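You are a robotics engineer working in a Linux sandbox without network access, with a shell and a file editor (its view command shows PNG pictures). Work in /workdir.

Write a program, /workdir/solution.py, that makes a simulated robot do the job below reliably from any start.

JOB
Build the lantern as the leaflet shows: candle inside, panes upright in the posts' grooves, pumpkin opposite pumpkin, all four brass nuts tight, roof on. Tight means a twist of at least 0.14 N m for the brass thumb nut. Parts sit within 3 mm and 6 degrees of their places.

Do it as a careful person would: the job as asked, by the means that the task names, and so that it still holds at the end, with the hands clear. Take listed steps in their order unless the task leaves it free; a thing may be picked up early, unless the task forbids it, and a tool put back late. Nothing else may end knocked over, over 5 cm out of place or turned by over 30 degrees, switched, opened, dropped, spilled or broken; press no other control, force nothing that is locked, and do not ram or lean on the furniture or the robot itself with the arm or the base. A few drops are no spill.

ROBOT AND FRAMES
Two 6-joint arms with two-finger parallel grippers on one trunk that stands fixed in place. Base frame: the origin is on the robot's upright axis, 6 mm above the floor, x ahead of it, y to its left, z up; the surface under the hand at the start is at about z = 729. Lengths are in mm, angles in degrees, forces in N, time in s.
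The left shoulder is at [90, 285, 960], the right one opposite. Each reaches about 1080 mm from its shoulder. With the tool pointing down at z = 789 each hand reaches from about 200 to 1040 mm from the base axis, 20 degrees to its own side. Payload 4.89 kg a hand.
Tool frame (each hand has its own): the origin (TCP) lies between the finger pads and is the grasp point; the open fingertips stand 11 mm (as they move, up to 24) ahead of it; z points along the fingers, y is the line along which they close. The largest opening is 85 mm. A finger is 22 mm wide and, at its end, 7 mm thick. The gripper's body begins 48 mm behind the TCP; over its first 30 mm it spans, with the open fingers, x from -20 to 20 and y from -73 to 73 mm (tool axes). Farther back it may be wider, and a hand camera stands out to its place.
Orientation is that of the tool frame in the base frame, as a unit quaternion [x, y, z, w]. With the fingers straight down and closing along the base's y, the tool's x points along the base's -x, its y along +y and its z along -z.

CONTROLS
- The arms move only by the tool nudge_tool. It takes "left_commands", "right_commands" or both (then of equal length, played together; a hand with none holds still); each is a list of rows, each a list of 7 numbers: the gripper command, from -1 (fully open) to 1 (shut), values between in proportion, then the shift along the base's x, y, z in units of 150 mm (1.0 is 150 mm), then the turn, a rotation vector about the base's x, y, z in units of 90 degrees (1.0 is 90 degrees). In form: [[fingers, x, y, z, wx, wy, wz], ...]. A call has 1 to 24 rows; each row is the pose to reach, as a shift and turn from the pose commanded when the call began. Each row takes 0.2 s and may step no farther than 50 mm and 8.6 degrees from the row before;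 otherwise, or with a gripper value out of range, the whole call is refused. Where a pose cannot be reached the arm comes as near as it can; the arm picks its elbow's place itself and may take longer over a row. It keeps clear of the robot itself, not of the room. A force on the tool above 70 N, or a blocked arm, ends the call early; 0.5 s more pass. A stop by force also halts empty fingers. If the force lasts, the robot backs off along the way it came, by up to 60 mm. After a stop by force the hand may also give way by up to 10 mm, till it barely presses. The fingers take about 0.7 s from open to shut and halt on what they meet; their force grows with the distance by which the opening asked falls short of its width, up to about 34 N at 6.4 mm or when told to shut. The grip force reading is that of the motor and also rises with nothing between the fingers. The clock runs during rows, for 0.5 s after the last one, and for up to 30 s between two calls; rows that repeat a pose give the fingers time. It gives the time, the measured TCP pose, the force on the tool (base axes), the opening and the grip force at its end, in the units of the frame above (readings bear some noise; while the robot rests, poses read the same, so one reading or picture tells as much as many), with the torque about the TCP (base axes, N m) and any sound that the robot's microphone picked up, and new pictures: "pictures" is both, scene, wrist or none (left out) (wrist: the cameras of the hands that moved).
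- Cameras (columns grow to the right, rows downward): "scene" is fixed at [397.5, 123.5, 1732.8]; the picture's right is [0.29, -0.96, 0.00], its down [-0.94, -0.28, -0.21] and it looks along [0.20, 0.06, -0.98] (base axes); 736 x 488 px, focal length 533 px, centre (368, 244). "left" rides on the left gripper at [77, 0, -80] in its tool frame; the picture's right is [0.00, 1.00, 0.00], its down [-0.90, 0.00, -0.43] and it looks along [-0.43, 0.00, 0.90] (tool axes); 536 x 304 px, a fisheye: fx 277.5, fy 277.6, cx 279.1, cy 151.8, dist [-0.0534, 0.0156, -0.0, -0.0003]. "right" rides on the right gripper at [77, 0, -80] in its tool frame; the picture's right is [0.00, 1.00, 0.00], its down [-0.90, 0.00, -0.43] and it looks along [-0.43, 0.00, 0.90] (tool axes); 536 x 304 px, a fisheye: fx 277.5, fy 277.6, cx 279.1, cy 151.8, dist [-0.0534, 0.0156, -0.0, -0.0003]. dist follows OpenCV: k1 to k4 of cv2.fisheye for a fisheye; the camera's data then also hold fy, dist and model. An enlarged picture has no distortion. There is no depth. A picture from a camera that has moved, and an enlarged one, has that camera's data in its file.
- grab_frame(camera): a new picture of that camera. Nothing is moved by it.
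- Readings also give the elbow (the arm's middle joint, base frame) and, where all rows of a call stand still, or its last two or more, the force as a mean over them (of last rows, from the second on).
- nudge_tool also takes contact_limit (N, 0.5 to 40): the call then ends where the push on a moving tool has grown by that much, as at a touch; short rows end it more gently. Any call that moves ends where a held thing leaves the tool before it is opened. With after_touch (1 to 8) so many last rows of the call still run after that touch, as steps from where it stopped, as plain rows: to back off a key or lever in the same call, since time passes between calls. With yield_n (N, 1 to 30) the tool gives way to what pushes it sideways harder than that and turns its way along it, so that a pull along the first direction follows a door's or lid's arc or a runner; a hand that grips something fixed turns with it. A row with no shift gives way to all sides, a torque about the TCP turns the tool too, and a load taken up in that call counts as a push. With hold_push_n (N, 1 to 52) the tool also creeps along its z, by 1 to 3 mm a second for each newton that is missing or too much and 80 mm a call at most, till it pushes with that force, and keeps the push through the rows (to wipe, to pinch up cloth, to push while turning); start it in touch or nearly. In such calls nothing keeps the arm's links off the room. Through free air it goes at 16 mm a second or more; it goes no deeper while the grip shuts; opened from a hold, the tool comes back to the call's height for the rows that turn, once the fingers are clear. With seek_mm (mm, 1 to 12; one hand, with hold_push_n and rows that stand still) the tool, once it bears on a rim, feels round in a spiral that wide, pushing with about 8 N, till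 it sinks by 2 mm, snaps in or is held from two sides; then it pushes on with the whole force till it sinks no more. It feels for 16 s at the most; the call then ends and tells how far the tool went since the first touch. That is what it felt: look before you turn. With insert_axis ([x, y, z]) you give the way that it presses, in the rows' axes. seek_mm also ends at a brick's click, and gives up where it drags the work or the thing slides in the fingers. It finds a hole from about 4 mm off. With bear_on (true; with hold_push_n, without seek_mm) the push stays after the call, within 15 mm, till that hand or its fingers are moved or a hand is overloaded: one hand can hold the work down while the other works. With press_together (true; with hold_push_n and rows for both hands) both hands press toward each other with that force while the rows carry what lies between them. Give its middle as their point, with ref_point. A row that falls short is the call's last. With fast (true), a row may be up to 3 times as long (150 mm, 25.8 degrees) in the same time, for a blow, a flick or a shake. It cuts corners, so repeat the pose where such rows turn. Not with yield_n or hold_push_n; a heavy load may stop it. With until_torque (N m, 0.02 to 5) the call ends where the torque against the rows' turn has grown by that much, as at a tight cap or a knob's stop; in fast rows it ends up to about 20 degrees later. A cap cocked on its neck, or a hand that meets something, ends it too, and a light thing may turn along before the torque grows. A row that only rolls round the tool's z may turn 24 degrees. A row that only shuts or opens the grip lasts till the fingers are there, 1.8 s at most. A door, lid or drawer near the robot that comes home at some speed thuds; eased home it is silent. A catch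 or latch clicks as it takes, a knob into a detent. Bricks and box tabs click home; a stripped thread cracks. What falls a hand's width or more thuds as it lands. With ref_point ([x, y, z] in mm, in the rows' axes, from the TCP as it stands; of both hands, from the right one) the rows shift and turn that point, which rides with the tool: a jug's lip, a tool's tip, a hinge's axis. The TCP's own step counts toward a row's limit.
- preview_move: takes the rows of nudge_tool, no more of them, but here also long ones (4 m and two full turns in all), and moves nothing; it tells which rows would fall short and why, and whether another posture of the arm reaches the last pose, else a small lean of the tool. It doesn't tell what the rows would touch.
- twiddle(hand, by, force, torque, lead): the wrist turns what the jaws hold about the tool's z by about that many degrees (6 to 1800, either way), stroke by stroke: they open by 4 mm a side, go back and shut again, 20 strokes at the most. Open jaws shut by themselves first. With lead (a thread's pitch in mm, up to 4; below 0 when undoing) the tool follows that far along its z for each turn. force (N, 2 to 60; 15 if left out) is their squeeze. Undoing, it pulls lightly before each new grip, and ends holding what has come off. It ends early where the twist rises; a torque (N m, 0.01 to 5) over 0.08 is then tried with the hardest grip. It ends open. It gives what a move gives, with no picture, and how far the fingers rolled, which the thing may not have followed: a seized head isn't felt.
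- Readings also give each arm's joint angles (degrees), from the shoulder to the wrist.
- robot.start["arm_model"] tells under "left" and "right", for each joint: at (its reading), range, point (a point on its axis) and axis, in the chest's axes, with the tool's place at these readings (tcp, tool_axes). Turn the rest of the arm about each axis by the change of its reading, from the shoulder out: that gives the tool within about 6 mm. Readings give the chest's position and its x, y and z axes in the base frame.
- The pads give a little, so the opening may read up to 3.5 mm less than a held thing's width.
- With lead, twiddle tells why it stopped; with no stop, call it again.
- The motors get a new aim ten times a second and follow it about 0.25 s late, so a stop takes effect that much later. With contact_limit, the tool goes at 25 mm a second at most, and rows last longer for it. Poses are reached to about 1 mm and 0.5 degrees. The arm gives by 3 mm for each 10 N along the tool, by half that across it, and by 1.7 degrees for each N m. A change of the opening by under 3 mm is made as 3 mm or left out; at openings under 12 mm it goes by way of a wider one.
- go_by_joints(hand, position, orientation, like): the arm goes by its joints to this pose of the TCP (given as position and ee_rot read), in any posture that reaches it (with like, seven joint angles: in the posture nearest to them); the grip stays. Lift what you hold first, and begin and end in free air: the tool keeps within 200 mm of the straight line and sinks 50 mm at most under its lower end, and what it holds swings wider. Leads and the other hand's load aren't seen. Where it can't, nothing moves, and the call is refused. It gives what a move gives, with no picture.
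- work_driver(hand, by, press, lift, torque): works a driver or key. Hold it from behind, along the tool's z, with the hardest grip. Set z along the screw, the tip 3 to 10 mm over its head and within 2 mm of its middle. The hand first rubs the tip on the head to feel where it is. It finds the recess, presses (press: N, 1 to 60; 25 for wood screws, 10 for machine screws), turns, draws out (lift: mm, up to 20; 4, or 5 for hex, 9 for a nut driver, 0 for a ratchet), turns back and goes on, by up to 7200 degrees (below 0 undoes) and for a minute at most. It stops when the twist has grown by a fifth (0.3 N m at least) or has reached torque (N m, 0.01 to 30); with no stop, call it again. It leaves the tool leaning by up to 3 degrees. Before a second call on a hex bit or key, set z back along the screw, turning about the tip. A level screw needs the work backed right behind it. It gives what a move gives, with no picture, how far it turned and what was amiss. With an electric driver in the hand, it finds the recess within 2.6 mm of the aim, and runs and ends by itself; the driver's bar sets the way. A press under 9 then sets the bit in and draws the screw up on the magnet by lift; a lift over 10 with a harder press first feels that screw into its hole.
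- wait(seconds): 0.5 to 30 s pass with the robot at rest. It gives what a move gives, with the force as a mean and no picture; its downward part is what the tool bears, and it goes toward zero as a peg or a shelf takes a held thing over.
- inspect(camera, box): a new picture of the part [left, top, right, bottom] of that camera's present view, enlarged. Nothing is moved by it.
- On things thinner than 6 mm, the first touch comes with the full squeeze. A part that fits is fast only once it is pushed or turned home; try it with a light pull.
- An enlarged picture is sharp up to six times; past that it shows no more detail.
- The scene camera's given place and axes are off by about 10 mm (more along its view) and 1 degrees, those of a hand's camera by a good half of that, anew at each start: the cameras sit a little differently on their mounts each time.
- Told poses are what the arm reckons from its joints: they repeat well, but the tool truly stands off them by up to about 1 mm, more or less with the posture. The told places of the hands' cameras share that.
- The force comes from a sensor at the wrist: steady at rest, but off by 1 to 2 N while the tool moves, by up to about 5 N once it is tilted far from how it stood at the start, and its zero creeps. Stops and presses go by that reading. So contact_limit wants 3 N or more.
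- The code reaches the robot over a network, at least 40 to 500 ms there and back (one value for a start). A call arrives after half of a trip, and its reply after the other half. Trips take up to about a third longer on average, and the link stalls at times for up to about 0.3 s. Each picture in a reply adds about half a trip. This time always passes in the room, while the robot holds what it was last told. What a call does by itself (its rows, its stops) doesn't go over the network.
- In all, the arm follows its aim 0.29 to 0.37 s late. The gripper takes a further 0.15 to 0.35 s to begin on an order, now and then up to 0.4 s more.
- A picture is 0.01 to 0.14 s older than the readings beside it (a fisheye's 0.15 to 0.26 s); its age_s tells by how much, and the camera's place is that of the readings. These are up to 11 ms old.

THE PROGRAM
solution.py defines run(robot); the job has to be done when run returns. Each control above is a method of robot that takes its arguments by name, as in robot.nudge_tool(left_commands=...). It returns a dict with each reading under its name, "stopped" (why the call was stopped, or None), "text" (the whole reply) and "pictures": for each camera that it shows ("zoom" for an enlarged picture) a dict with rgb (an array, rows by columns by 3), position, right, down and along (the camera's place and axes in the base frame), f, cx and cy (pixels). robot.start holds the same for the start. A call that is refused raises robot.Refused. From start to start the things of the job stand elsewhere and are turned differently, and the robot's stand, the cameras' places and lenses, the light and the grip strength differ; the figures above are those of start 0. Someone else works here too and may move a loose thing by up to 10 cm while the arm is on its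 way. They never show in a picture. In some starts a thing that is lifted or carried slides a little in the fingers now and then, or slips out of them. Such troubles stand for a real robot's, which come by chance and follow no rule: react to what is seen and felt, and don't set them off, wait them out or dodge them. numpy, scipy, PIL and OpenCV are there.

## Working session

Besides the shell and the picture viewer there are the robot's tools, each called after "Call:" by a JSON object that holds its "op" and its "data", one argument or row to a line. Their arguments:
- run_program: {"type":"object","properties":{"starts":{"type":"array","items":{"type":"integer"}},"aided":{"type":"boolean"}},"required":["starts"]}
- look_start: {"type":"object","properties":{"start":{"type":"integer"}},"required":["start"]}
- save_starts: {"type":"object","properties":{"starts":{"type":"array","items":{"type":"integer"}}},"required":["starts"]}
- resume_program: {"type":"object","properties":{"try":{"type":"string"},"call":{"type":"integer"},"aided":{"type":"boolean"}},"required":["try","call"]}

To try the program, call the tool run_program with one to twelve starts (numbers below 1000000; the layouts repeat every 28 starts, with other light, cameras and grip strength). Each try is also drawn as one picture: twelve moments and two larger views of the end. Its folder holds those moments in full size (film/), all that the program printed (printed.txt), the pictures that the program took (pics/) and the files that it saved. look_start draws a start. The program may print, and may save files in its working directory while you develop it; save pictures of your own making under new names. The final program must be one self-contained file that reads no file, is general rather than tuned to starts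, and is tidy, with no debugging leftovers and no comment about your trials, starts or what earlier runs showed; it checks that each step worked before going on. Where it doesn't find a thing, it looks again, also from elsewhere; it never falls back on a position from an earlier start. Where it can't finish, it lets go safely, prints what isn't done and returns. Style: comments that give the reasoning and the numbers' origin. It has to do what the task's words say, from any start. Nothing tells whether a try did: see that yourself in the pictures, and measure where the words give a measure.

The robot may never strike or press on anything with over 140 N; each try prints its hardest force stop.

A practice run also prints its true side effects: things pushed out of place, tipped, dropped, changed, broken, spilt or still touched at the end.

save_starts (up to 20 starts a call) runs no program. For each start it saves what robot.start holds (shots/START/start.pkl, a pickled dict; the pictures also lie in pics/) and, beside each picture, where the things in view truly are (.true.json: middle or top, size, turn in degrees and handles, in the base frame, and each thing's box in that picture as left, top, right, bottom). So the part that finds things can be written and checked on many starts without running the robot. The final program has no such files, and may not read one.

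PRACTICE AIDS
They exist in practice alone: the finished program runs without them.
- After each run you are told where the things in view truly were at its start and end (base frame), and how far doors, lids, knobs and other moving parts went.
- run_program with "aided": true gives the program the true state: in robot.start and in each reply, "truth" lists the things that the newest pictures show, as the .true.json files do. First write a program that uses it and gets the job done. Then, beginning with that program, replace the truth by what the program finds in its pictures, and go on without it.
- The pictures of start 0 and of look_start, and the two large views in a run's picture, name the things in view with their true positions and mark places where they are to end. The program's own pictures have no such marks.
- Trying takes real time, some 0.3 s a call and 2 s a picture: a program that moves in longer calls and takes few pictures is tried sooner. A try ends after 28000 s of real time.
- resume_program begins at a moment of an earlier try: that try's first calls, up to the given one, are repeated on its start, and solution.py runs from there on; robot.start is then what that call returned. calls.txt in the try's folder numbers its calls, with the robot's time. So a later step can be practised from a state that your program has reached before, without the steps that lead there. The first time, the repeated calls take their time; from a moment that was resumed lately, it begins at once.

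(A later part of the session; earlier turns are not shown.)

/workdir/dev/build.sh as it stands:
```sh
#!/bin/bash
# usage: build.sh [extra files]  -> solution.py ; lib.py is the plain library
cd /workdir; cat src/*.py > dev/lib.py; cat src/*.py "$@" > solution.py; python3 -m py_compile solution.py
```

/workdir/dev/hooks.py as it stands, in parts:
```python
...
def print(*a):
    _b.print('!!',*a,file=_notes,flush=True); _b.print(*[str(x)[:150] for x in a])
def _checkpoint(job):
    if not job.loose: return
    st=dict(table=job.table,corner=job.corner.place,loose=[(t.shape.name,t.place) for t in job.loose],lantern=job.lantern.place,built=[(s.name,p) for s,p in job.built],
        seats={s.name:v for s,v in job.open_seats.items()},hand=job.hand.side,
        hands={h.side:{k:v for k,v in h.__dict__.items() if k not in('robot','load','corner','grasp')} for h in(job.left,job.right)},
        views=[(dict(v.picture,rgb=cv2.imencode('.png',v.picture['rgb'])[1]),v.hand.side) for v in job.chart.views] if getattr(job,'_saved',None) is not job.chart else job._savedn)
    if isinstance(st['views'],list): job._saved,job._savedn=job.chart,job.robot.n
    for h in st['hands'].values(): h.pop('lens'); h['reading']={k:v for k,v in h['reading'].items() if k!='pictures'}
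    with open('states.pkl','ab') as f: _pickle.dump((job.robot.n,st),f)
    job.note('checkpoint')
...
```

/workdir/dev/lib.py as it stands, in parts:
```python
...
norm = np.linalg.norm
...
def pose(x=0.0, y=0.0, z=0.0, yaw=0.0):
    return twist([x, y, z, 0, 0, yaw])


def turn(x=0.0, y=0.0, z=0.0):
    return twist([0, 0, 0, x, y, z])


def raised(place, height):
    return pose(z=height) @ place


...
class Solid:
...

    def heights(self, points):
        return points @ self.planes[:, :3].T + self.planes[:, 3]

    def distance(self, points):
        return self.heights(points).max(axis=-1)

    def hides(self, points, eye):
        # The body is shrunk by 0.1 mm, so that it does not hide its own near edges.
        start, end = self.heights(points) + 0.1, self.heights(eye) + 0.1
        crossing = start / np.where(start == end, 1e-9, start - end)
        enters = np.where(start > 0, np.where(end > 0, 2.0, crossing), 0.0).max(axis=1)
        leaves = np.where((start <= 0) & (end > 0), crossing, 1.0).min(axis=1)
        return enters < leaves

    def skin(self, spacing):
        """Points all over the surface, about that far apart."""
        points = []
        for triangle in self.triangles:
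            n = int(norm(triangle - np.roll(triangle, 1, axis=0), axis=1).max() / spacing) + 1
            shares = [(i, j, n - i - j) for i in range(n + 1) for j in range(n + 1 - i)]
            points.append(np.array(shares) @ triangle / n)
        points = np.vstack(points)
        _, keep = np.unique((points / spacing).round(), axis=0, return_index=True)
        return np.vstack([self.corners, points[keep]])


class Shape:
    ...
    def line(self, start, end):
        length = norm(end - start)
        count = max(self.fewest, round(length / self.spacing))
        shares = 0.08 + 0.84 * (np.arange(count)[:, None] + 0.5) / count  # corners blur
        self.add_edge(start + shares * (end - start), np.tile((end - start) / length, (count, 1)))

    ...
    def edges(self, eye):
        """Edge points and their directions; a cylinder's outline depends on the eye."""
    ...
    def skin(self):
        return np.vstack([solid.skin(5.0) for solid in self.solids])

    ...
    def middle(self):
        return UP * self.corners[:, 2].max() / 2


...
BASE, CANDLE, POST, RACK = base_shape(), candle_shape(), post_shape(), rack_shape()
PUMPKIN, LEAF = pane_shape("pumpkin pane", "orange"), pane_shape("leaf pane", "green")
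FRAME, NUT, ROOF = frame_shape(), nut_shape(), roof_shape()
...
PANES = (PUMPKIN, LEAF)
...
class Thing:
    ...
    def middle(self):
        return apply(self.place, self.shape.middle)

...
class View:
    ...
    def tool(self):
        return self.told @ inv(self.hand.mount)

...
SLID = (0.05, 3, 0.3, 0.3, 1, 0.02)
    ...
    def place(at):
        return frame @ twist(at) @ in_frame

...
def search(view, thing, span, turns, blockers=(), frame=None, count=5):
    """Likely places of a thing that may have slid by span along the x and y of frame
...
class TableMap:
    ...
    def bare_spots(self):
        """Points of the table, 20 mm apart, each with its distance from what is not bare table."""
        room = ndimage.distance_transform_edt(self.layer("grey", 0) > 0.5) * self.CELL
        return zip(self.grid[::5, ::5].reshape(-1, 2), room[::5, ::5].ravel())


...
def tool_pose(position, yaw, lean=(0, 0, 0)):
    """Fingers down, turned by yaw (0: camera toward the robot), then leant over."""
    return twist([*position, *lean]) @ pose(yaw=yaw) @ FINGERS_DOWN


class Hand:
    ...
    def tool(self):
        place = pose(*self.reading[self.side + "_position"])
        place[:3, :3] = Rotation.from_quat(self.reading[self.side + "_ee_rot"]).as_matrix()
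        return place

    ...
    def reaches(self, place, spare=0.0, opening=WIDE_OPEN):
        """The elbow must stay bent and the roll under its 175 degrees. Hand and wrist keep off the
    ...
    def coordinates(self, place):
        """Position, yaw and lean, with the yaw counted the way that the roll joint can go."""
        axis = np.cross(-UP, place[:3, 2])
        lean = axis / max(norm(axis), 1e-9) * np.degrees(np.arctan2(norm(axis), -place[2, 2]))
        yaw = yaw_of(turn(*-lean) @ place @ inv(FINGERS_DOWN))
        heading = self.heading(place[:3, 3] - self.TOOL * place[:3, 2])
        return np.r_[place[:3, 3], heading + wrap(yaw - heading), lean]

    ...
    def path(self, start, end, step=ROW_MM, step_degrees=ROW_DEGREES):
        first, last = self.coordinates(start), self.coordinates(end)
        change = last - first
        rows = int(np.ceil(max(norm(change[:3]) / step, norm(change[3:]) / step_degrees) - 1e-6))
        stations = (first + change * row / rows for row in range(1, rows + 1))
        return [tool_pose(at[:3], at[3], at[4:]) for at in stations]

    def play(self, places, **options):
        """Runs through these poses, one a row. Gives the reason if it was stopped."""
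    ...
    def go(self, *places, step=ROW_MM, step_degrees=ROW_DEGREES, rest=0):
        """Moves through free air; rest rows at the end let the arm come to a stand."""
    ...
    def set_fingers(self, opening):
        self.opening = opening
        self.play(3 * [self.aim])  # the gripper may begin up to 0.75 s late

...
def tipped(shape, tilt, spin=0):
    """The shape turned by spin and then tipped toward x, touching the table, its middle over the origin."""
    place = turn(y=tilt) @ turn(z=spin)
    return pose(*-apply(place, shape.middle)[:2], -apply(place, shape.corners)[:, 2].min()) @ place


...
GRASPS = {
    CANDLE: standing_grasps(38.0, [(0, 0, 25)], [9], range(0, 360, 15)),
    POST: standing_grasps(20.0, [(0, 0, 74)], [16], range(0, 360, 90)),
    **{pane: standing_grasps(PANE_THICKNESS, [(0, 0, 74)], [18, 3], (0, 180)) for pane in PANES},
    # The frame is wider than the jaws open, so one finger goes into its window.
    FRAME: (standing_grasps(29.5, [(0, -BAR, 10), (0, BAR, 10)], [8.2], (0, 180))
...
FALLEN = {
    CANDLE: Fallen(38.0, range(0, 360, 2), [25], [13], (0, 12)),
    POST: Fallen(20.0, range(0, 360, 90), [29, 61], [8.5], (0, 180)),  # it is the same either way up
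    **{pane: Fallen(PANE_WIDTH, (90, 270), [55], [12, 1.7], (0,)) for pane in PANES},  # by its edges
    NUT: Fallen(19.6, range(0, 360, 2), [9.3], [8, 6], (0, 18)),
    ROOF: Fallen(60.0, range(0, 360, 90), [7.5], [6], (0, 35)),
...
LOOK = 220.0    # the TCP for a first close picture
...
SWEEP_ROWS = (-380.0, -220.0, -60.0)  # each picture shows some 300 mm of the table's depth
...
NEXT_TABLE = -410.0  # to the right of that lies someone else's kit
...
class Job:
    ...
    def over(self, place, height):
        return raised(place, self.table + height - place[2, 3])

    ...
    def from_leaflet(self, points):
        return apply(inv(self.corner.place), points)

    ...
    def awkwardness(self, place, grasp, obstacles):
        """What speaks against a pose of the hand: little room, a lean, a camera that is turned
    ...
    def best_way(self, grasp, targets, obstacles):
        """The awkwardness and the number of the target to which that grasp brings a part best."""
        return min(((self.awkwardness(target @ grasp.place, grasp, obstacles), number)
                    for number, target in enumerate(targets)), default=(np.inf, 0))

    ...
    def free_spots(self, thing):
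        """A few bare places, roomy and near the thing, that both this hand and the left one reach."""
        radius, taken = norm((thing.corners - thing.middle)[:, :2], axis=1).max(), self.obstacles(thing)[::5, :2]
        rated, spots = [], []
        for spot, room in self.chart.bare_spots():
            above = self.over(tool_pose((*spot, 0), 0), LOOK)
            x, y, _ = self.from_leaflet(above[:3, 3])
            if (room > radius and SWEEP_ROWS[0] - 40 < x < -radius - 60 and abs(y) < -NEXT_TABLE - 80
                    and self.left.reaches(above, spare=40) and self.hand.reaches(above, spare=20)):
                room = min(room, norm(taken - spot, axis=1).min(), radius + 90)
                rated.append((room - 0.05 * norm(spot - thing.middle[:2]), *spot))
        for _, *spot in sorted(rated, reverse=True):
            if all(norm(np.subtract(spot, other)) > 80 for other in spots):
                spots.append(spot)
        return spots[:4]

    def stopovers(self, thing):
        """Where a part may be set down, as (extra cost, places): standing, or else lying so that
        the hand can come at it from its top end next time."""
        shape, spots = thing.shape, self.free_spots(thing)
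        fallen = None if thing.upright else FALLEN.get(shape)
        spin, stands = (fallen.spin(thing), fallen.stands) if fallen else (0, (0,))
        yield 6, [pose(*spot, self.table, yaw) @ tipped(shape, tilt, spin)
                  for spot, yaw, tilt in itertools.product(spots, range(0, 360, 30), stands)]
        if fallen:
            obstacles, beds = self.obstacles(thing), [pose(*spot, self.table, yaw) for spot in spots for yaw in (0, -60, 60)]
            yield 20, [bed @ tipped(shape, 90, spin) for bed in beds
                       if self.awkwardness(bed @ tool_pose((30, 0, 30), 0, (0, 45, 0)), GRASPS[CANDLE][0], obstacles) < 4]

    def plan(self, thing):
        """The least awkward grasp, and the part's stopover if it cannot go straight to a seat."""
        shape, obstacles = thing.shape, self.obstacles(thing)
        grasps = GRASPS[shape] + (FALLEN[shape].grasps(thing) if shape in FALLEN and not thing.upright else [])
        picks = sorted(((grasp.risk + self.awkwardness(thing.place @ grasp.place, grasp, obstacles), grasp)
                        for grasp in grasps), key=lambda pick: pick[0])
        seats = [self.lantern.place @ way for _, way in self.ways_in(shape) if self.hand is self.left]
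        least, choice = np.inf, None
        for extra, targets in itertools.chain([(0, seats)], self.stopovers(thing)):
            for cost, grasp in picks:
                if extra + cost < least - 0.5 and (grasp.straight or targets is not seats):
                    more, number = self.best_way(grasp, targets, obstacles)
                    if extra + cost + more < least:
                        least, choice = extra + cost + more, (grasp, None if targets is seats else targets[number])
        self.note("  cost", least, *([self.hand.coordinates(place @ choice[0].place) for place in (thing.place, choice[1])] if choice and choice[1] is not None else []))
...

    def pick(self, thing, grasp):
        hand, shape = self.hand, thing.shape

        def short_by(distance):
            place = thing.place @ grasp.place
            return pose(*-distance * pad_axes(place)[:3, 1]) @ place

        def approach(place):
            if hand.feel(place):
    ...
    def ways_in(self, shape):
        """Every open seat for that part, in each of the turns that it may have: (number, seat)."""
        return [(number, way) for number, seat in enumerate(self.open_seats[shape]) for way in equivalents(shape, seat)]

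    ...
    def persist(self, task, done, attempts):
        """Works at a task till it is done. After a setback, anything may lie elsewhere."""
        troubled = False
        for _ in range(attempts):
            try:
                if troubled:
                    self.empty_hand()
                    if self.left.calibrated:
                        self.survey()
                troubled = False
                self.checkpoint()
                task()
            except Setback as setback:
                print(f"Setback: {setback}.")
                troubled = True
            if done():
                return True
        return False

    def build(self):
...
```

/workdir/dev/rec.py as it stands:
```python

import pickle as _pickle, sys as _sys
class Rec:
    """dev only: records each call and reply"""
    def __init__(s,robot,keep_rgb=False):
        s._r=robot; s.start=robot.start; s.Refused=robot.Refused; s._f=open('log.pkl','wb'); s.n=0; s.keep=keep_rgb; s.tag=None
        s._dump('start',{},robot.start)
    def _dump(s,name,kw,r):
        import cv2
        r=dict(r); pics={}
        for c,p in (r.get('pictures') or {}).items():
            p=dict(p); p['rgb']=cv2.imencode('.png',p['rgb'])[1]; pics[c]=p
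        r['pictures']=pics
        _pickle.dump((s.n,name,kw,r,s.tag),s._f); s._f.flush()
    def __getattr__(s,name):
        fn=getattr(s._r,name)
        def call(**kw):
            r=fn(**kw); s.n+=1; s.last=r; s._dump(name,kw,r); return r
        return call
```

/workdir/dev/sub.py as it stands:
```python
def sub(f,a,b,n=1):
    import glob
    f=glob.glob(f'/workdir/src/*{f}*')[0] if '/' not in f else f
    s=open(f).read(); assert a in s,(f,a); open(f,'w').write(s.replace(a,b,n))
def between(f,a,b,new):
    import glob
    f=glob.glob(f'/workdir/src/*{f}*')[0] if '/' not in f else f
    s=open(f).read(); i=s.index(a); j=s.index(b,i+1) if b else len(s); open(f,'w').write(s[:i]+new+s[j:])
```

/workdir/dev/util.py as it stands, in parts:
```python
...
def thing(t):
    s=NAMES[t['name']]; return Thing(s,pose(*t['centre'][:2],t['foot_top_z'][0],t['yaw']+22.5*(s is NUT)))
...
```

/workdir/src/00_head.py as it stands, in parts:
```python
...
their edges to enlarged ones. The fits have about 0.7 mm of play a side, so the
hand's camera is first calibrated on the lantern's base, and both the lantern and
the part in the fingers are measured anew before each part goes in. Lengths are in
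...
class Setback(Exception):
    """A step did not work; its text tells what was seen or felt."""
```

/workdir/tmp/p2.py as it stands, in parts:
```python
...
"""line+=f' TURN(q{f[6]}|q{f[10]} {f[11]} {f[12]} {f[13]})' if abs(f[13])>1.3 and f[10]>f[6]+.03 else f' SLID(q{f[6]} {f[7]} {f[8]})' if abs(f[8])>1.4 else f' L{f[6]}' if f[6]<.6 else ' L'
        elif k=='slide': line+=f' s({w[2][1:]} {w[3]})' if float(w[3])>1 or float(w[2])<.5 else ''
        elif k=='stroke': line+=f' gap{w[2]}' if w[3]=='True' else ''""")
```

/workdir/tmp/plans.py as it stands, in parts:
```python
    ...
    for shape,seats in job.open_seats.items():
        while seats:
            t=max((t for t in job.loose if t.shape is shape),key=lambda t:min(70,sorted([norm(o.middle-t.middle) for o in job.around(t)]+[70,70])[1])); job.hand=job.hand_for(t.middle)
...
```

```bash
cd /workdir && sed -i 's/        while seats:$/        while seats and len(line)<200:/' tmp/plans.py && timeout 200 python3 -m cProfile -s cumtime tmp/plans.py 18 | head -40 | cut -c1-220
```

```text
18 nut>r6(lean15) nut>l6 nut>l6 nut>l6 nut>l6 nut>l6 nut>l6 nut>l6 nut>l6 nut>l6 nut>l6 nut>l6 nut>l6 nut>l6 nut>l6 nut>l6 nut>l6 nut>l6 nut>l6 nut>l6 nut>l6 nut>l6 nut>l6 nut>l6 nut>l6 nut>l6 nut>l6 nut>l6 44s
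         26637017 function calls (26529075 primitive calls) in 46.735 seconds

   Ordered by: cumulative time

   ncalls  tottime  percall  cumtime  percall filename:lineno(function)
    534/1    0.004    0.000   46.736   46.736 {built-in method builtins.exec}
        1    0.003    0.003   46.736   46.736 plans.py:1(<module>)
       38    0.005    0.000   44.103    1.161 lib.py:1521(plan)
    44641    0.299    0.000   25.259    0.001 lib.py:924(reaches)
    96779    0.266    0.000   24.847    0.000 lib.py:401(distance)
       76    0.005    0.000   23.739    0.312 lib.py:1508(stopovers)
       38    0.681    0.018   23.657    0.623 lib.py:1492(free_spots)
   340685    0.176    0.000   21.928    0.000 lib.py:113(distance)
     8068    0.085    0.000   19.922    0.002 lib.py:1470(awkwardness)
   616465   19.388    0.000   19.388    0.000 {method 'reduce' of 'numpy.ufunc' objects}
   347060    0.121    0.000   17.477    0.000 {method 'max' of 'numpy.ndarray' objects}
   347309    0.080    0.000   17.357    0.000 _methods.py:41(_amax)
188863/127407    0.038    0.000   16.606    0.000 {built-in method builtins.min}
      217    0.001    0.000   16.585    0.076 lib.py:1483(best_way)
     6845    0.020    0.000   16.580    0.002 lib.py:1485(<genexpr>)
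     7291    0.765    0.000    9.895    0.001 lib.py:934(clearance)
    22763    0.023    0.000    9.417    0.000 {built-in method builtins.all}
    23430    0.023    0.000    8.871    0.000 lib.py:1475(<genexpr>)
    51932    1.358    0.000    6.329    0.000 lib.py:909(posture)
   340685    4.330    0.000    4.330    0.000 lib.py:110(heights)
   111211    1.173    0.000    3.861    0.000 numeric.py:1556(cross)
   498234    2.840    0.000    3.678    0.000 lib.py:32(twist)
334889/307001    0.110    0.000    3.469    0.000 {built-in method builtins.sorted}
     1478    0.005    0.000    3.367    0.002 lib.py:1525(<genexpr>)
   326538    2.975    0.000    3.034    0.000 lib.py:56(apply)
   394809    0.943    0.000    2.907    0.000 _linalg.py:2623(norm)
   348003    0.109    0.000    2.665    0.000 lib.py:44(pose)
   334675    0.652    0.000    2.451    0.000 numeric.py:1482(moveaxis)
   137827    0.324    0.000    2.329    0.000 lib.py:850(tool_pose)
   249754    0.979    0.000    2.204    0.000 _linalg.py:557(inv)
    44385    0.021    0.000    2.110    0.000 lib.py:393(skin)
        1    0.000    0.000    1.649    1.649 hints.py:11(job_for)
        2    0.004    0.002    1.637    0.819 lib.py:828(candidates)
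   145090    0.109    0.000    1.613    0.000 lib.py:1255(from_leaflet)
```

```bash
cd /workdir && cat > tmp/e.py <<'E'
from sub import sub, between
between('10_','    def heights(self','    def skin(self, spacing','''    def heights(self, points):
        """For each face, how far the points lie outside it."""
        return (np.inner(self.planes[:, :3], points).T + self.planes[:, 3]).T

    def distance(self, points):
        return self.heights(points).max(axis=0)

    def hides(self, points, eye):
        # The body is shrunk by 0.1 mm, so that it does not hide its own near edges.
        start, end = self.heights(points) + 0.1, self.heights([eye]) + 0.1
        crossing = start / np.where(start == end, 1e-9, start - end)
        enters = np.where(start > 0, np.where(end > 0, 2.0, crossing), 0.0).max(axis=0)
        leaves = np.where((start <= 0) & (end > 0), crossing, 1.0).min(axis=0)
        return enters < leaves

''')
between('40_','        rated, spots = [], []','    def pick(','''        rated, spots = [], []
        for spot, room in self.chart.bare_spots():
            x, y, _ = self.from_leaflet([*spot, 0])
            if room > radius and SWEEP_ROWS[0] - 40 < x < -radius - 60 and abs(y) < -NEXT_TABLE - 80:
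                room = min(room, norm(taken - spot, axis=1).min(), radius + 90)
                rated.append((room - 0.05 * norm(spot - thing.middle[:2]), *spot))
        for _, *spot in sorted(rated, reverse=True):
            above = self.over(tool_pose((*spot, 0), 0), LOOK)
            if (len(spots) < 4 and all(norm(np.subtract(spot, other)) > 80 for other in spots)
                    and self.left.reaches(above, spare=40) and self.hand.reaches(above, spare=20)):
                spots.append(spot)
        return spots

    def stopovers(self, thing, lying):
        """Where a part may be set down: standing, or lying so that the hand can come at it from
        its top end next time."""
        spots, fallen = self.free_spots(thing), None if thing.upright else FALLEN.get(thing.shape)
        spin, tilts = (fallen.spin(thing), [90] if lying else fallen.stands) if fallen else (0, [] if lying else [0])
        beds = [pose(*spot, self.table, yaw) for spot in spots for yaw in range(0, 360, 30)]
        if lying:
            obstacles, next_time = self.obstacles(thing), tool_pose((30, 0, 30), 0, (0, 45, 0))
            beds = [bed for bed in beds if self.awkwardness(bed @ next_time, GRASPS[CANDLE][0], obstacles) < 3]
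        return [bed @ tipped(thing.shape, tilt, spin) for tilt in tilts for bed in beds]

    def plan(self, thing):
        """The least awkward grasp, and the part's stopover if it cannot go straight to a seat."""
        shape, obstacles = thing.shape, self.obstacles(thing)
        grasps = GRASPS[shape] + (FALLEN[shape].grasps(thing) if shape in FALLEN and not thing.upright else [])
        picking = {grasp: grasp.risk + self.awkwardness(thing.place @ grasp.place, grasp, obstacles) for grasp in grasps}

        def best_pair(grasps, targets):
            least, pair = np.inf, (None, None)
            for grasp in sorted(grasps, key=picking.get):
                if picking[grasp] < least - 0.5:
                    placing, number = self.best_way(grasp, targets, obstacles)
                    if picking[grasp] + placing < least:
                        least, pair = picking[grasp] + placing, (grasp, targets[number])
            return least, pair

        seats = [self.lantern.place @ way for _, way in self.ways_in(shape) if self.hand is self.left]
        _, (grasp, _) = best_pair([grasp for grasp in grasps if grasp.straight], seats)
        least, choice = picking.get(grasp, np.inf), (grasp, None)
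        for extra, lying in ((4, False), (14, True)):  # 8 stands for a gap of 4 mm, 18 for none
            if extra < least:
                cost, pair = best_pair(grasps, self.stopovers(thing, lying))
                if extra + cost < least:
                    least, choice = extra + cost, pair
        self.note("  cost", least, *([self.hand.coordinates(place @ choice[0].place) for place in (thing.place, choice[1])] if choice[1] is not None else []))
        if np.isinf(least):
            raise Setback(f"the {shape.name} cannot be gripped where it is")
        return choice

''')
E
PYTHONPATH=dev python3 tmp/e.py; dev/build.sh;  (timeout 550 python3 tmp/plans.py 18 19 20 21 22 23 24 25 5 6 7 8 9 > tmp/o1.txt &  timeout 550 python3 tmp/plans.py 10 11 12 14 15 16 17 1 2 3 4 0 13 > tmp/o2.txt; wait); cat tmp/o1.txt tmp/o2.txt
```

```text
18 nut>r4(lean15) 2s
19 2s
20 nut>r4 2s
21 nut>r4 2s
22 2s
23 nut>r4(lean30) 2s
24 post>l4(lean15) nut>l4(lean15) 2s
25 2s
5 nut>r4 2s
6 frame5 nut>r4(lean30) nut>r4 2s
7 2s
8 candle>l4(lean15) nut>l4(lean15) nut>r4 2s
9 nut>l4(lean15) nut>l4(lean30) 2s
10 nut>l4(lean15) nut>r4 2s
11 2s
12 post>l4(lean15) nut>l4(lean15) roof>r4 2s
14 2s
15 nut>l4(lean30) 2s
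16 2s
17 roof>r4 2s
1 nut>l4(lean15) 2s
2 2s
3 candle>r4 nut>l4(lean15) 2s
4 2s
0 2s
13 candle>r4 2s
```

```bash
cd /workdir && cat > tmp/full.py <<'E'
def run(robot):
    Job(Rec(robot)).build()
E
cat > tmp/quick.py <<'E'
_screw,_check=Job.screw_down,Job.check
def screw_down(job):
    hand=job.hand; nut=(hand.tool@hand.grip)[:3,3]
    hand.go(*[pose(*nut,-angle)@pose(*-nut)@hand.aim for angle in (20,40,60)]); return 1
def check(job,shape,seat):
    return _check(job,shape,raised(seat,4.6) if shape is NUT else seat)
Job.screw_down,Job.check=screw_down,check
E
cat > tmp/induce.py <<'E'
_pick=Job.pick
def pick(job,thing,grasp):
    _pick(job,thing,grasp); hand=job.hand; shape=thing.shape; seen=job.__dict__.setdefault('_dropped',set()); key=(shape,len(job.open_seats[shape]))
    rng=np.random.default_rng(int(abs(thing.place[1,3])*100))
    if key in {(CANDLE,1),(POST,4),(POST,1),(PUMPKIN,2),(LEAF,2),(LEAF,1),(NUT,4),(NUT,3),(NUT,1)}-seen and grasp.straight:
        seen.add(key); job.note('DROP')
        if rng.random()<(.5 if shape in PANES else .1):
            rows=hand.path(hand.aim,pose(-200,60)@hand.aim,step=15)[:5]; hand.opening=grasp.opening+10; hand.play(rows)
        else:
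            hand.go(raised(hand.aim,-rng.uniform(0,50)-70*(shape is NUT))@turn(y=rng.uniform(15,40)*(shape is NUT))); hand.set_fingers(grasp.opening+10)
        hand.set_fingers(0)
Job.pick=pick
E
cat > dev/digest.py <<'E'
"""digest.py run [start] [-q]: one line per part; -q only lines with something unusual"""
import sys,glob,re
quiet='-q' in sys.argv; A=[a for a in sys.argv if a!='-q']
for fn in sorted(glob.glob(f'/workdir/runs/{int(A[1]):03d}_start{A[2] if len(A)>2 else "*"}/notes.txt')):
    print('==',fn.split('/')[-2]); line=''; tw=[]
    def flush():
        if not quiet or re.search(r'!!|ANY|TURN|<',line) or line.count(' v')>4: print(line)
    for l in open(fn):
        w=l.replace('[',' ').replace(']',' ').split()
        if l.startswith('!!'): line+=' !!'+l[2:].strip().replace('Setback: ','')[:90]; continue
        if len(w)<2: continue
        k=w[1]
        if k=='checkpoint': flush(); line=w[0]
        elif '?' in l: a,b=l.split('?'); b=b.split(); line+=f' {a.split(None,1)[1].split()[0]}?{b[0][1:]}'+(f'/{b[1][1:]}'+(f't{float(w[-1]):.0f}' if float(w[-1])>1 else '') if '[' not in b[1] else '')
        elif k=='anyhow': line+=f' ANY{w[2][1:]}t{float(w[-1]):.0f}'
        elif k=='again': line+=f' ag{w[2][1:]}({w[3]} {w[4]})' if float(w[2])<.7 or max(abs(float(x)) for x in w[3:5])>1.2 else ''
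        elif k=='load': f=[float(x) for x in w[2:]]; line+=f' TURN(q{f[6]}|q{f[7]} {f[11]} {f[12]} {f[13]})' if max(map(abs,f[11:14]))>1.4 and f[7]>f[6] else f' SLID(q{f[6]} {f[0]} {f[2]})' if abs(f[2])>1.4 else f' L{f[6]}' if f[6]<.6 else ''
        elif k=='slide': line+=f' s({w[2][1:]} {w[3]})' if abs(float(w[3]))>.9 or float(w[2])<.5 else ''
        elif k=='stroke': line+=f' gap{w[2]}' if w[3]=='True' else ''
        elif k=='lantern': line+=f' lan{w[2][1:]}({w[3]} {w[4]} {w[5]})' if float(w[2])<.5 or max(abs(float(x)) for x in w[3:6])>2.5 else ''
        elif k=='lowered': line+=f' v{float(w[6]):.0f}'
        elif k=='sits': f=[float(x) for x in w[2:]]; line+=(f' sits{w[2][1:]}/{w[3]}' if f[0]<.6 or f[1]<.4 else ' ok')+(f'({f[2]} {f[3]} {f[4]})' if max(map(abs,f[2:5]))>2 else '')
        elif k=='twist': f=sorted(float(x) for x in l[l.index('[')+1:l.index(']')].split()); line+=f' tw{f[-1]:.2f}x{len(f)}'; tw.append(f[-1])
        elif k=='calibrated': line+=' cal'+w[2]
        elif k=='leaflet': line+=' leaflet'+w[2][1:]
        elif k=='DROP': line+=' DROP'
        elif k=='cost':
            f=[float(x) for x in w[2:]]
            if len(f)>1: line+=f' stop{f[0]:.0f}(y{f[4]:.0f} l{(f[5]**2+f[6]**2)**.5:.0f}>l{(f[11]**2+f[12]**2)**.5:.0f})'
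        elif k not in('gripped','guides','socket'): line+=' <'+l.split(None,1)[1].strip()[:60]+'>'
    print(line,'twists',*tw)
E
dev/build.sh dev/rec.py dev/hooks.py tmp/quick.py tmp/induce.py tmp/full.py
```

```text
(no output)
```

Call:
{"op": "run_program", "data": {
  "starts": [52,40,29,37],
  "aided": true
}}

```text
start 52: the program crashed; ended at 2990 s after 1467 calls; force stops 0; side effects: none; picture: runs/023_start52/film.png
truly, at the start (base frame, mm): lantern base middle [749.0, 478.0, 807.0], turned 85.0 degrees; grooved post middle [783.0, 726.0, 789.0], turned -81.0 degrees; grooved post middle [772.0, 798.0, 789.0], turned 14.0 degrees; grooved post middle [919.0, 604.0, 789.0], turned -67.0 degrees; grooved post middle [880.0, 731.0, 789.0], turned 165.0 degrees; pumpkin pane middle [759.0, 610.0, 793.0], turned -99.0 degrees; leaf pane middle [716.0, 617.0, 793.0], turned -99.0 degrees; pumpkin pane middle [803.0, 603.0, 793.0], turned -99.0 degrees; leaf pane middle [846.0, 596.0, 793.0], turned -99.0 degrees; battery candle middle [839.0, 272.0, 775.0], turned 94.0 degrees; lantern frame middle [662.0, 264.0, 749.0], turned -97.0 degrees; lantern roof middle [616.0, 78.0, 765.0], turned -105.0 degrees; brass thumb nut middle [889.0, 94.0, 754.0], turned 158.0 degrees; brass thumb nut middle [634.0, 141.0, 754.0], turned 62.0 degrees; brass thumb nut middle [813.0, 149.0, 754.0], turned 116.0 degrees; brass thumb nut middle [896.0, 483.0, 754.0], turned -12.0 degrees
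truly, at the end (base frame, mm): lantern base middle [749.0, 485.0, 807.0], turned 83.0 degrees; grooved post middle [784.0, 440.0, 804.0], turned 83.0 degrees; grooved post middle [714.0, 529.0, 804.0], turned -6.0 degrees; grooved post middle [794.0, 519.0, 804.0], turned 173.0 degrees; grooved post middle [704.0, 450.0, 804.0], turned -7.0 degrees; pumpkin pane middle [745.0, 445.0, 805.0], turned 173.0 degrees; leaf pane middle [888.0, 234.0, 746.0], turned -13.0 degrees; pumpkin pane middle [557.0, 559.0, 787.0], turned 180.0 degrees; leaf pane middle [899.0, 390.0, 746.0], turned 105.0 degrees; battery candle middle [749.0, 485.0, 792.0], turned -94.0 degrees; lantern frame middle [662.0, 264.0, 749.0], turned -97.0 degrees; lantern roof middle [616.0, 78.0, 765.0], turned -105.0 degrees; brass thumb nut middle [889.0, 94.0, 754.0], turned 158.0 degrees; brass thumb nut middle [634.0, 141.0, 754.0], turned 62.0 degrees; brass thumb nut middle [813.0, 149.0, 754.0], turned 116.0 degrees; brass thumb nut middle [896.0, 483.0, 754.0], turned -12.0 degrees
Setback: the candle has slipped out.
Setback: the post has slipped out.
Setback: the post has slipped out.
Setback: the pumpkin pane has slipped out.
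Setback: the jaws read 8.0 mm, which is not the pumpkin pane.
Setback: the jaws read 7.7 mm, which is not the pumpkin pane.
Setback: the jaws read 7.7 mm, which is not the pumpkin pane.
Setback: the jaws read 7.7 mm, which is not the pumpkin pane.
Setback: the jaws read 8.0 mm, which is not the pumpkin pane.
Setback: the jaws read 8.0 mm, which is not the pumpkin pane.
Setback: the hand touched something on its way to the pumpkin pane.
Traceback (most recent call last):
  File "solution.py", line 1959, in run
    Job(Rec(robot)).build()
    ~~~~~~~~~~~~~~~~~~~~~^^
  File "solution.py", line 1871, in build
    self.faults += [f"{len(seats)} x {shape.name} not fitted" for shape, seats in self.open_seats.items() if seats]
    ^^^^^^^^^^^
AttributeError: 'Job' object has no attribute 'faults'

start 40: the program crashed; ended at 5941 s after 3174 calls; force stops 0; side effects: none; picture: runs/023_start40/film.png
truly, at the start (base frame, mm): lantern base middle [655.0, 220.0, 806.0], turned 10.0 degrees; grooved post middle [531.0, 368.0, 788.0], turned -113.0 degrees; grooved post middle [508.0, 447.0, 788.0], turned -27.0 degrees; grooved post middle [577.0, 467.0, 788.0], turned -106.0 degrees; grooved post middle [823.0, 476.0, 788.0], turned 168.0 degrees; pumpkin pane middle [630.0, 367.0, 792.0], turned -80.0 degrees; leaf pane middle [587.0, 359.0, 792.0], turned -80.0 degrees; pumpkin pane middle [674.0, 375.0, 792.0], turned -80.0 degrees; leaf pane middle [717.0, 383.0, 792.0], turned -80.0 degrees; battery candle middle [400.0, 16.0, 774.0], turned -48.0 degrees; lantern frame middle [677.0, 13.0, 748.0], turned -64.0 degrees; lantern roof middle [859.0, -73.0, 764.0], turned -96.0 degrees; brass thumb nut middle [508.0, 247.0, 753.0], turned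 -120.0 degrees; brass thumb nut middle [793.0, -69.0, 753.0], turned 177.0 degrees; brass thumb nut middle [385.0, 73.0, 753.0], turned -25.0 degrees; brass thumb nut middle [498.0, -11.0, 753.0], turned 27.0 degrees
truly, at the end (base frame, mm): lantern base middle [482.0, 228.0, 806.0], turned 104.0 degrees; grooved post middle [453.0, 179.0, 803.0], turned 15.0 degrees; grooved post middle [434.0, 257.0, 803.0], turned -76.0 degrees; grooved post middle [531.0, 198.0, 803.0], turned 104.0 degrees; grooved post middle [511.0, 276.0, 803.0], turned -165.0 degrees; pumpkin pane middle [522.0, 237.0, 804.0], turned -76.0 degrees; leaf pane middle [472.0, 266.0, 804.0], turned 14.0 degrees; pumpkin pane middle [443.0, 217.0, 804.0], turned 104.0 degrees; leaf pane middle [492.0, 188.0, 804.0], turned -166.0 degrees; battery candle middle [501.0, 218.0, 793.0], turned -118.0 degrees; lantern frame middle [482.0, 228.0, 853.0], turned -166.0 degrees; lantern roof middle [859.0, -73.0, 764.0], turned -96.0 degrees; brass thumb nut middle [531.0, 199.0, 872.0], turned -24.0 degrees; brass thumb nut middle [434.0, 257.0, 872.0], turned -148.0 degrees; brass thumb nut middle [453.0, 179.0, 872.0], turned -34.0 degrees; brass thumb nut middle [511.0, 276.0, 872.0], turned -24.0 degrees
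Setback: the candle has slipped out.
Setback: the post has slipped out.
Setback: the post has slipped out.
Setback: the pumpkin pane has slipped out.
Setback: the pumpkin pane is not as it was seen.
Setback: the pumpkin pane is not as it was seen.
Setback: the jaws read 7.5 mm, which is not the pumpkin pane.
Setback: the jaws read 7.5 mm, which is not the pumpkin pane.
Setback: the pumpkin pane is not as it was seen.
Setback: the hand touched something on its way to the pumpkin pane.
Setback: the leaf pane has slipped out.
Setback: the leaf pane has slipped out.
Setback: the leaf pane cannot be gripped where it is.
Setback: the nut has slipped out.
Setback: the nut has slipped out.
Setback: the left hand did not arrive: the arm fell short.
Setback: the nut has slipped out.
Setback: the left hand did not arrive: the arm fell short.
Setback: the left hand did not arrive: the arm fell short.
Setback: the left hand did not arrive: the arm fell short.
Setback: no nut is to be seen.
Setback: the left hand did not arrive: the arm fell short.
Setback: the left hand did not arrive: the arm fell short.
Setback: the left hand did not arrive: the arm fell short.
Setback: the left hand did not arrive: the arm fell short.
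Setback: no nut is to be seen.
Traceback (most recent call last):
  File "solution.py", line 1959, in run
    Job(Rec(robot)).build()
    ~~~~~~~~~~~~~~~~~~~~~^^
  File "solution.py", line 1871, in build
    self.faults += [f"{len(seats)} x {shape.name} not fitted" for shape, seats in self.open_seats.items() if seats]
    ^^^^^^^^^^^
AttributeError: 'Job' object has no attribute 'faults'

start 29: the program crashed; ended at 3691 s after 2002 calls; force stops 0; side effects: none; picture: runs/023_start29/film.png
truly, at the start (base frame, mm): lantern base middle [654.0, 109.0, 798.0], turned -89.0 degrees; grooved post middle [487.0, 408.0, 781.0], turned -109.0 degrees; grooved post middle [493.0, 462.0, 781.0], turned -27.0 degrees; grooved post middle [593.0, 405.0, 781.0], turned -60.0 degrees; grooved post middle [531.0, 404.0, 781.0], turned 155.0 degrees; pumpkin pane middle [628.0, 285.0, 785.0], turned -112.0 degrees; leaf pane middle [587.0, 301.0, 785.0], turned -112.0 degrees; pumpkin pane middle [669.0, 268.0, 785.0], turned -112.0 degrees; leaf pane middle [709.0, 252.0, 785.0], turned -112.0 degrees; battery candle middle [575.0, -216.0, 766.0], turned -77.0 degrees; lantern frame middle [577.0, -71.0, 741.0], turned 103.0 degrees; lantern roof middle [442.0, 69.0, 756.0], turned 138.0 degrees; brass thumb nut middle [516.0, -192.0, 745.0], turned -168.0 degrees; brass thumb nut middle [547.0, 26.0, 745.0], turned 85.0 degrees; brass thumb nut middle [729.0, 19.0, 745.0], turned -99.0 degrees; brass thumb nut middle [709.0, -85.0, 745.0], turned 62.0 degrees
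truly, at the end (base frame, mm): lantern base middle [654.0, 109.0, 798.0], turned -89.0 degrees; grooved post middle [487.0, 408.0, 781.0], turned -109.0 degrees; grooved post middle [493.0, 462.0, 781.0], turned -27.0 degrees; grooved post middle [593.0, 405.0, 781.0], turned -60.0 degrees; grooved post middle [531.0, 404.0, 781.0], turned 155.0 degrees; pumpkin pane middle [628.0, 285.0, 785.0], turned -112.0 degrees; leaf pane middle [587.0, 301.0, 785.0], turned -112.0 degrees; pumpkin pane middle [669.0, 268.0, 785.0], turned -112.0 degrees; leaf pane middle [709.0, 252.0, 785.0], turned -112.0 degrees; battery candle middle [606.0, -332.0, 755.0], turned 104.0 degrees; lantern frame middle [577.0, -71.0, 741.0], turned 103.0 degrees; lantern roof middle [442.0, 69.0, 756.0], turned 138.0 degrees; brass thumb nut middle [515.0, -189.0, 745.0], turned -170.0 degrees; brass thumb nut middle [547.0, 26.0, 745.0], turned 85.0 degrees; brass thumb nut middle [729.0, 19.0, 745.0], turned -99.0 degrees; brass thumb nut middle [709.0, -85.0, 745.0], turned 62.0 degrees
Setback: the candle has slipped out.
Setback: the left hand did not arrive: the arm fell short.
Setback: no candle is to be seen.
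Setback: no candle is to be seen.
Setback: no candle is to be seen.
Setback: no candle is to be seen.
Setback: no candle is to be seen.
Setback: no candle is to be seen.
Setback: no candle is to be seen.
Setback: no candle is to be seen.
Setback: no candle is to be seen.
Traceback (most recent call last):
  File "solution.py", line 1959, in run
    Job(Rec(robot)).build()
    ~~~~~~~~~~~~~~~~~~~~~^^
  File "solution.py", line 1871, in build
    self.faults += [f"{len(seats)} x {shape.name} not fitted" for shape, seats in self.open_seats.items() if seats]
    ^^^^^^^^^^^
AttributeError: 'Job' object has no attribute 'faults'

start 37: the program crashed; ended at 4006 s after 2698 calls; force stops 0; side effects: none; picture: runs/023_start37/film.png
truly, at the start (base frame, mm): lantern base middle [602.0, 155.0, 797.0], turned 94.0 degrees; grooved post middle [515.0, 404.0, 779.0], turned -105.0 degrees; grooved post middle [519.0, 467.0, 779.0], turned -12.0 degrees; grooved post middle [741.0, 408.0, 779.0], turned -103.0 degrees; grooved post middle [640.0, 415.0, 779.0], turned 138.0 degrees; pumpkin pane middle [599.0, 297.0, 783.0], turned -71.0 degrees; leaf pane middle [557.0, 283.0, 783.0], turned -71.0 degrees; pumpkin pane middle [640.0, 312.0, 783.0], turned -71.0 degrees; leaf pane middle [682.0, 326.0, 783.0], turned -71.0 degrees; battery candle middle [631.0, -164.0, 765.0], turned 154.0 degrees; lantern frame middle [512.0, -78.0, 739.0], turned -81.0 degrees; lantern roof middle [718.0, 58.0, 755.0], turned -2.0 degrees; brass thumb nut middle [461.0, 177.0, 744.0], turned 141.0 degrees; brass thumb nut middle [519.0, 67.0, 744.0], turned -108.0 degrees; brass thumb nut middle [672.0, -23.0, 744.0], turned 32.0 degrees; brass thumb nut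 middle [614.0, 53.0, 744.0], turned -82.0 degrees
truly, at the end (base frame, mm): lantern base middle [602.0, 155.0, 797.0], turned 94.0 degrees; grooved post middle [564.0, 112.0, 794.0], turned 3.0 degrees; grooved post middle [558.0, 192.0, 794.0], turned -86.0 degrees; grooved post middle [639.0, 197.0, 794.0], turned -178.0 degrees; grooved post middle [645.0, 117.0, 794.0], turned 94.0 degrees; pumpkin pane middle [605.0, 114.0, 795.0], turned -176.0 degrees; leaf pane middle [597.0, 243.0, 776.0], turned -179.0 degrees; pumpkin pane middle [599.0, 194.0, 795.0], turned -176.0 degrees; leaf pane middle [642.0, 157.0, 795.0], turned -86.0 degrees; battery candle middle [601.0, 154.0, 782.0], turned 36.0 degrees; lantern frame middle [512.0, -78.0, 739.0], turned -81.0 degrees; lantern roof middle [718.0, 58.0, 755.0], turned -2.0 degrees; brass thumb nut middle [461.0, 177.0, 744.0], turned 141.0 degrees; brass thumb nut middle [519.0, 67.0, 744.0], turned -108.0 degrees; brass thumb nut middle [672.0, -23.0, 744.0], turned 32.0 degrees; brass thumb nut middle [614.0, 53.0, 744.0], turned -82.0 degrees
Setback: the candle has slipped out.
Setback: the post has slipped out.
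Setback: the post has slipped out.
Setback: the pumpkin pane has slipped out.
Setback: the leaf pane has slipped out.
Setback: no leaf pane is to be seen.
Setback: no leaf pane is to be seen.
Setback: no leaf pane is to be seen.
Setback: no leaf pane is to be seen.
Setback: no leaf pane is to be seen.
Setback: no leaf pane is to be seen.
Setback: no leaf pane is to be seen.
Setback: no leaf pane is to be seen.
Setback: no leaf pane is to be seen.
Setback: no leaf pane is to be seen.
Setback: no leaf pane is to be seen.
Setback: no leaf pane is to be seen.
Traceback (most recent call last):
  File "solution.py", line 1959, in run
    Job(Rec(robot)).build()
    ~~~~~~~~~~~~~~~~~~~~~^^
  File "solution.py", line 1871, in build
    self.faults += [f"{len(seats)} x {shape.name} not fitted" for shape, seats in self.open_seats.items() if seats]
    ^^^^^^^^^^^
AttributeError: 'Job' object has no attribute 'faults'
```

```bash
cd /workdir && ls
```

```text
__pycache__
dev
pics
runs
shots
solution.py
src
start0
tmp
```

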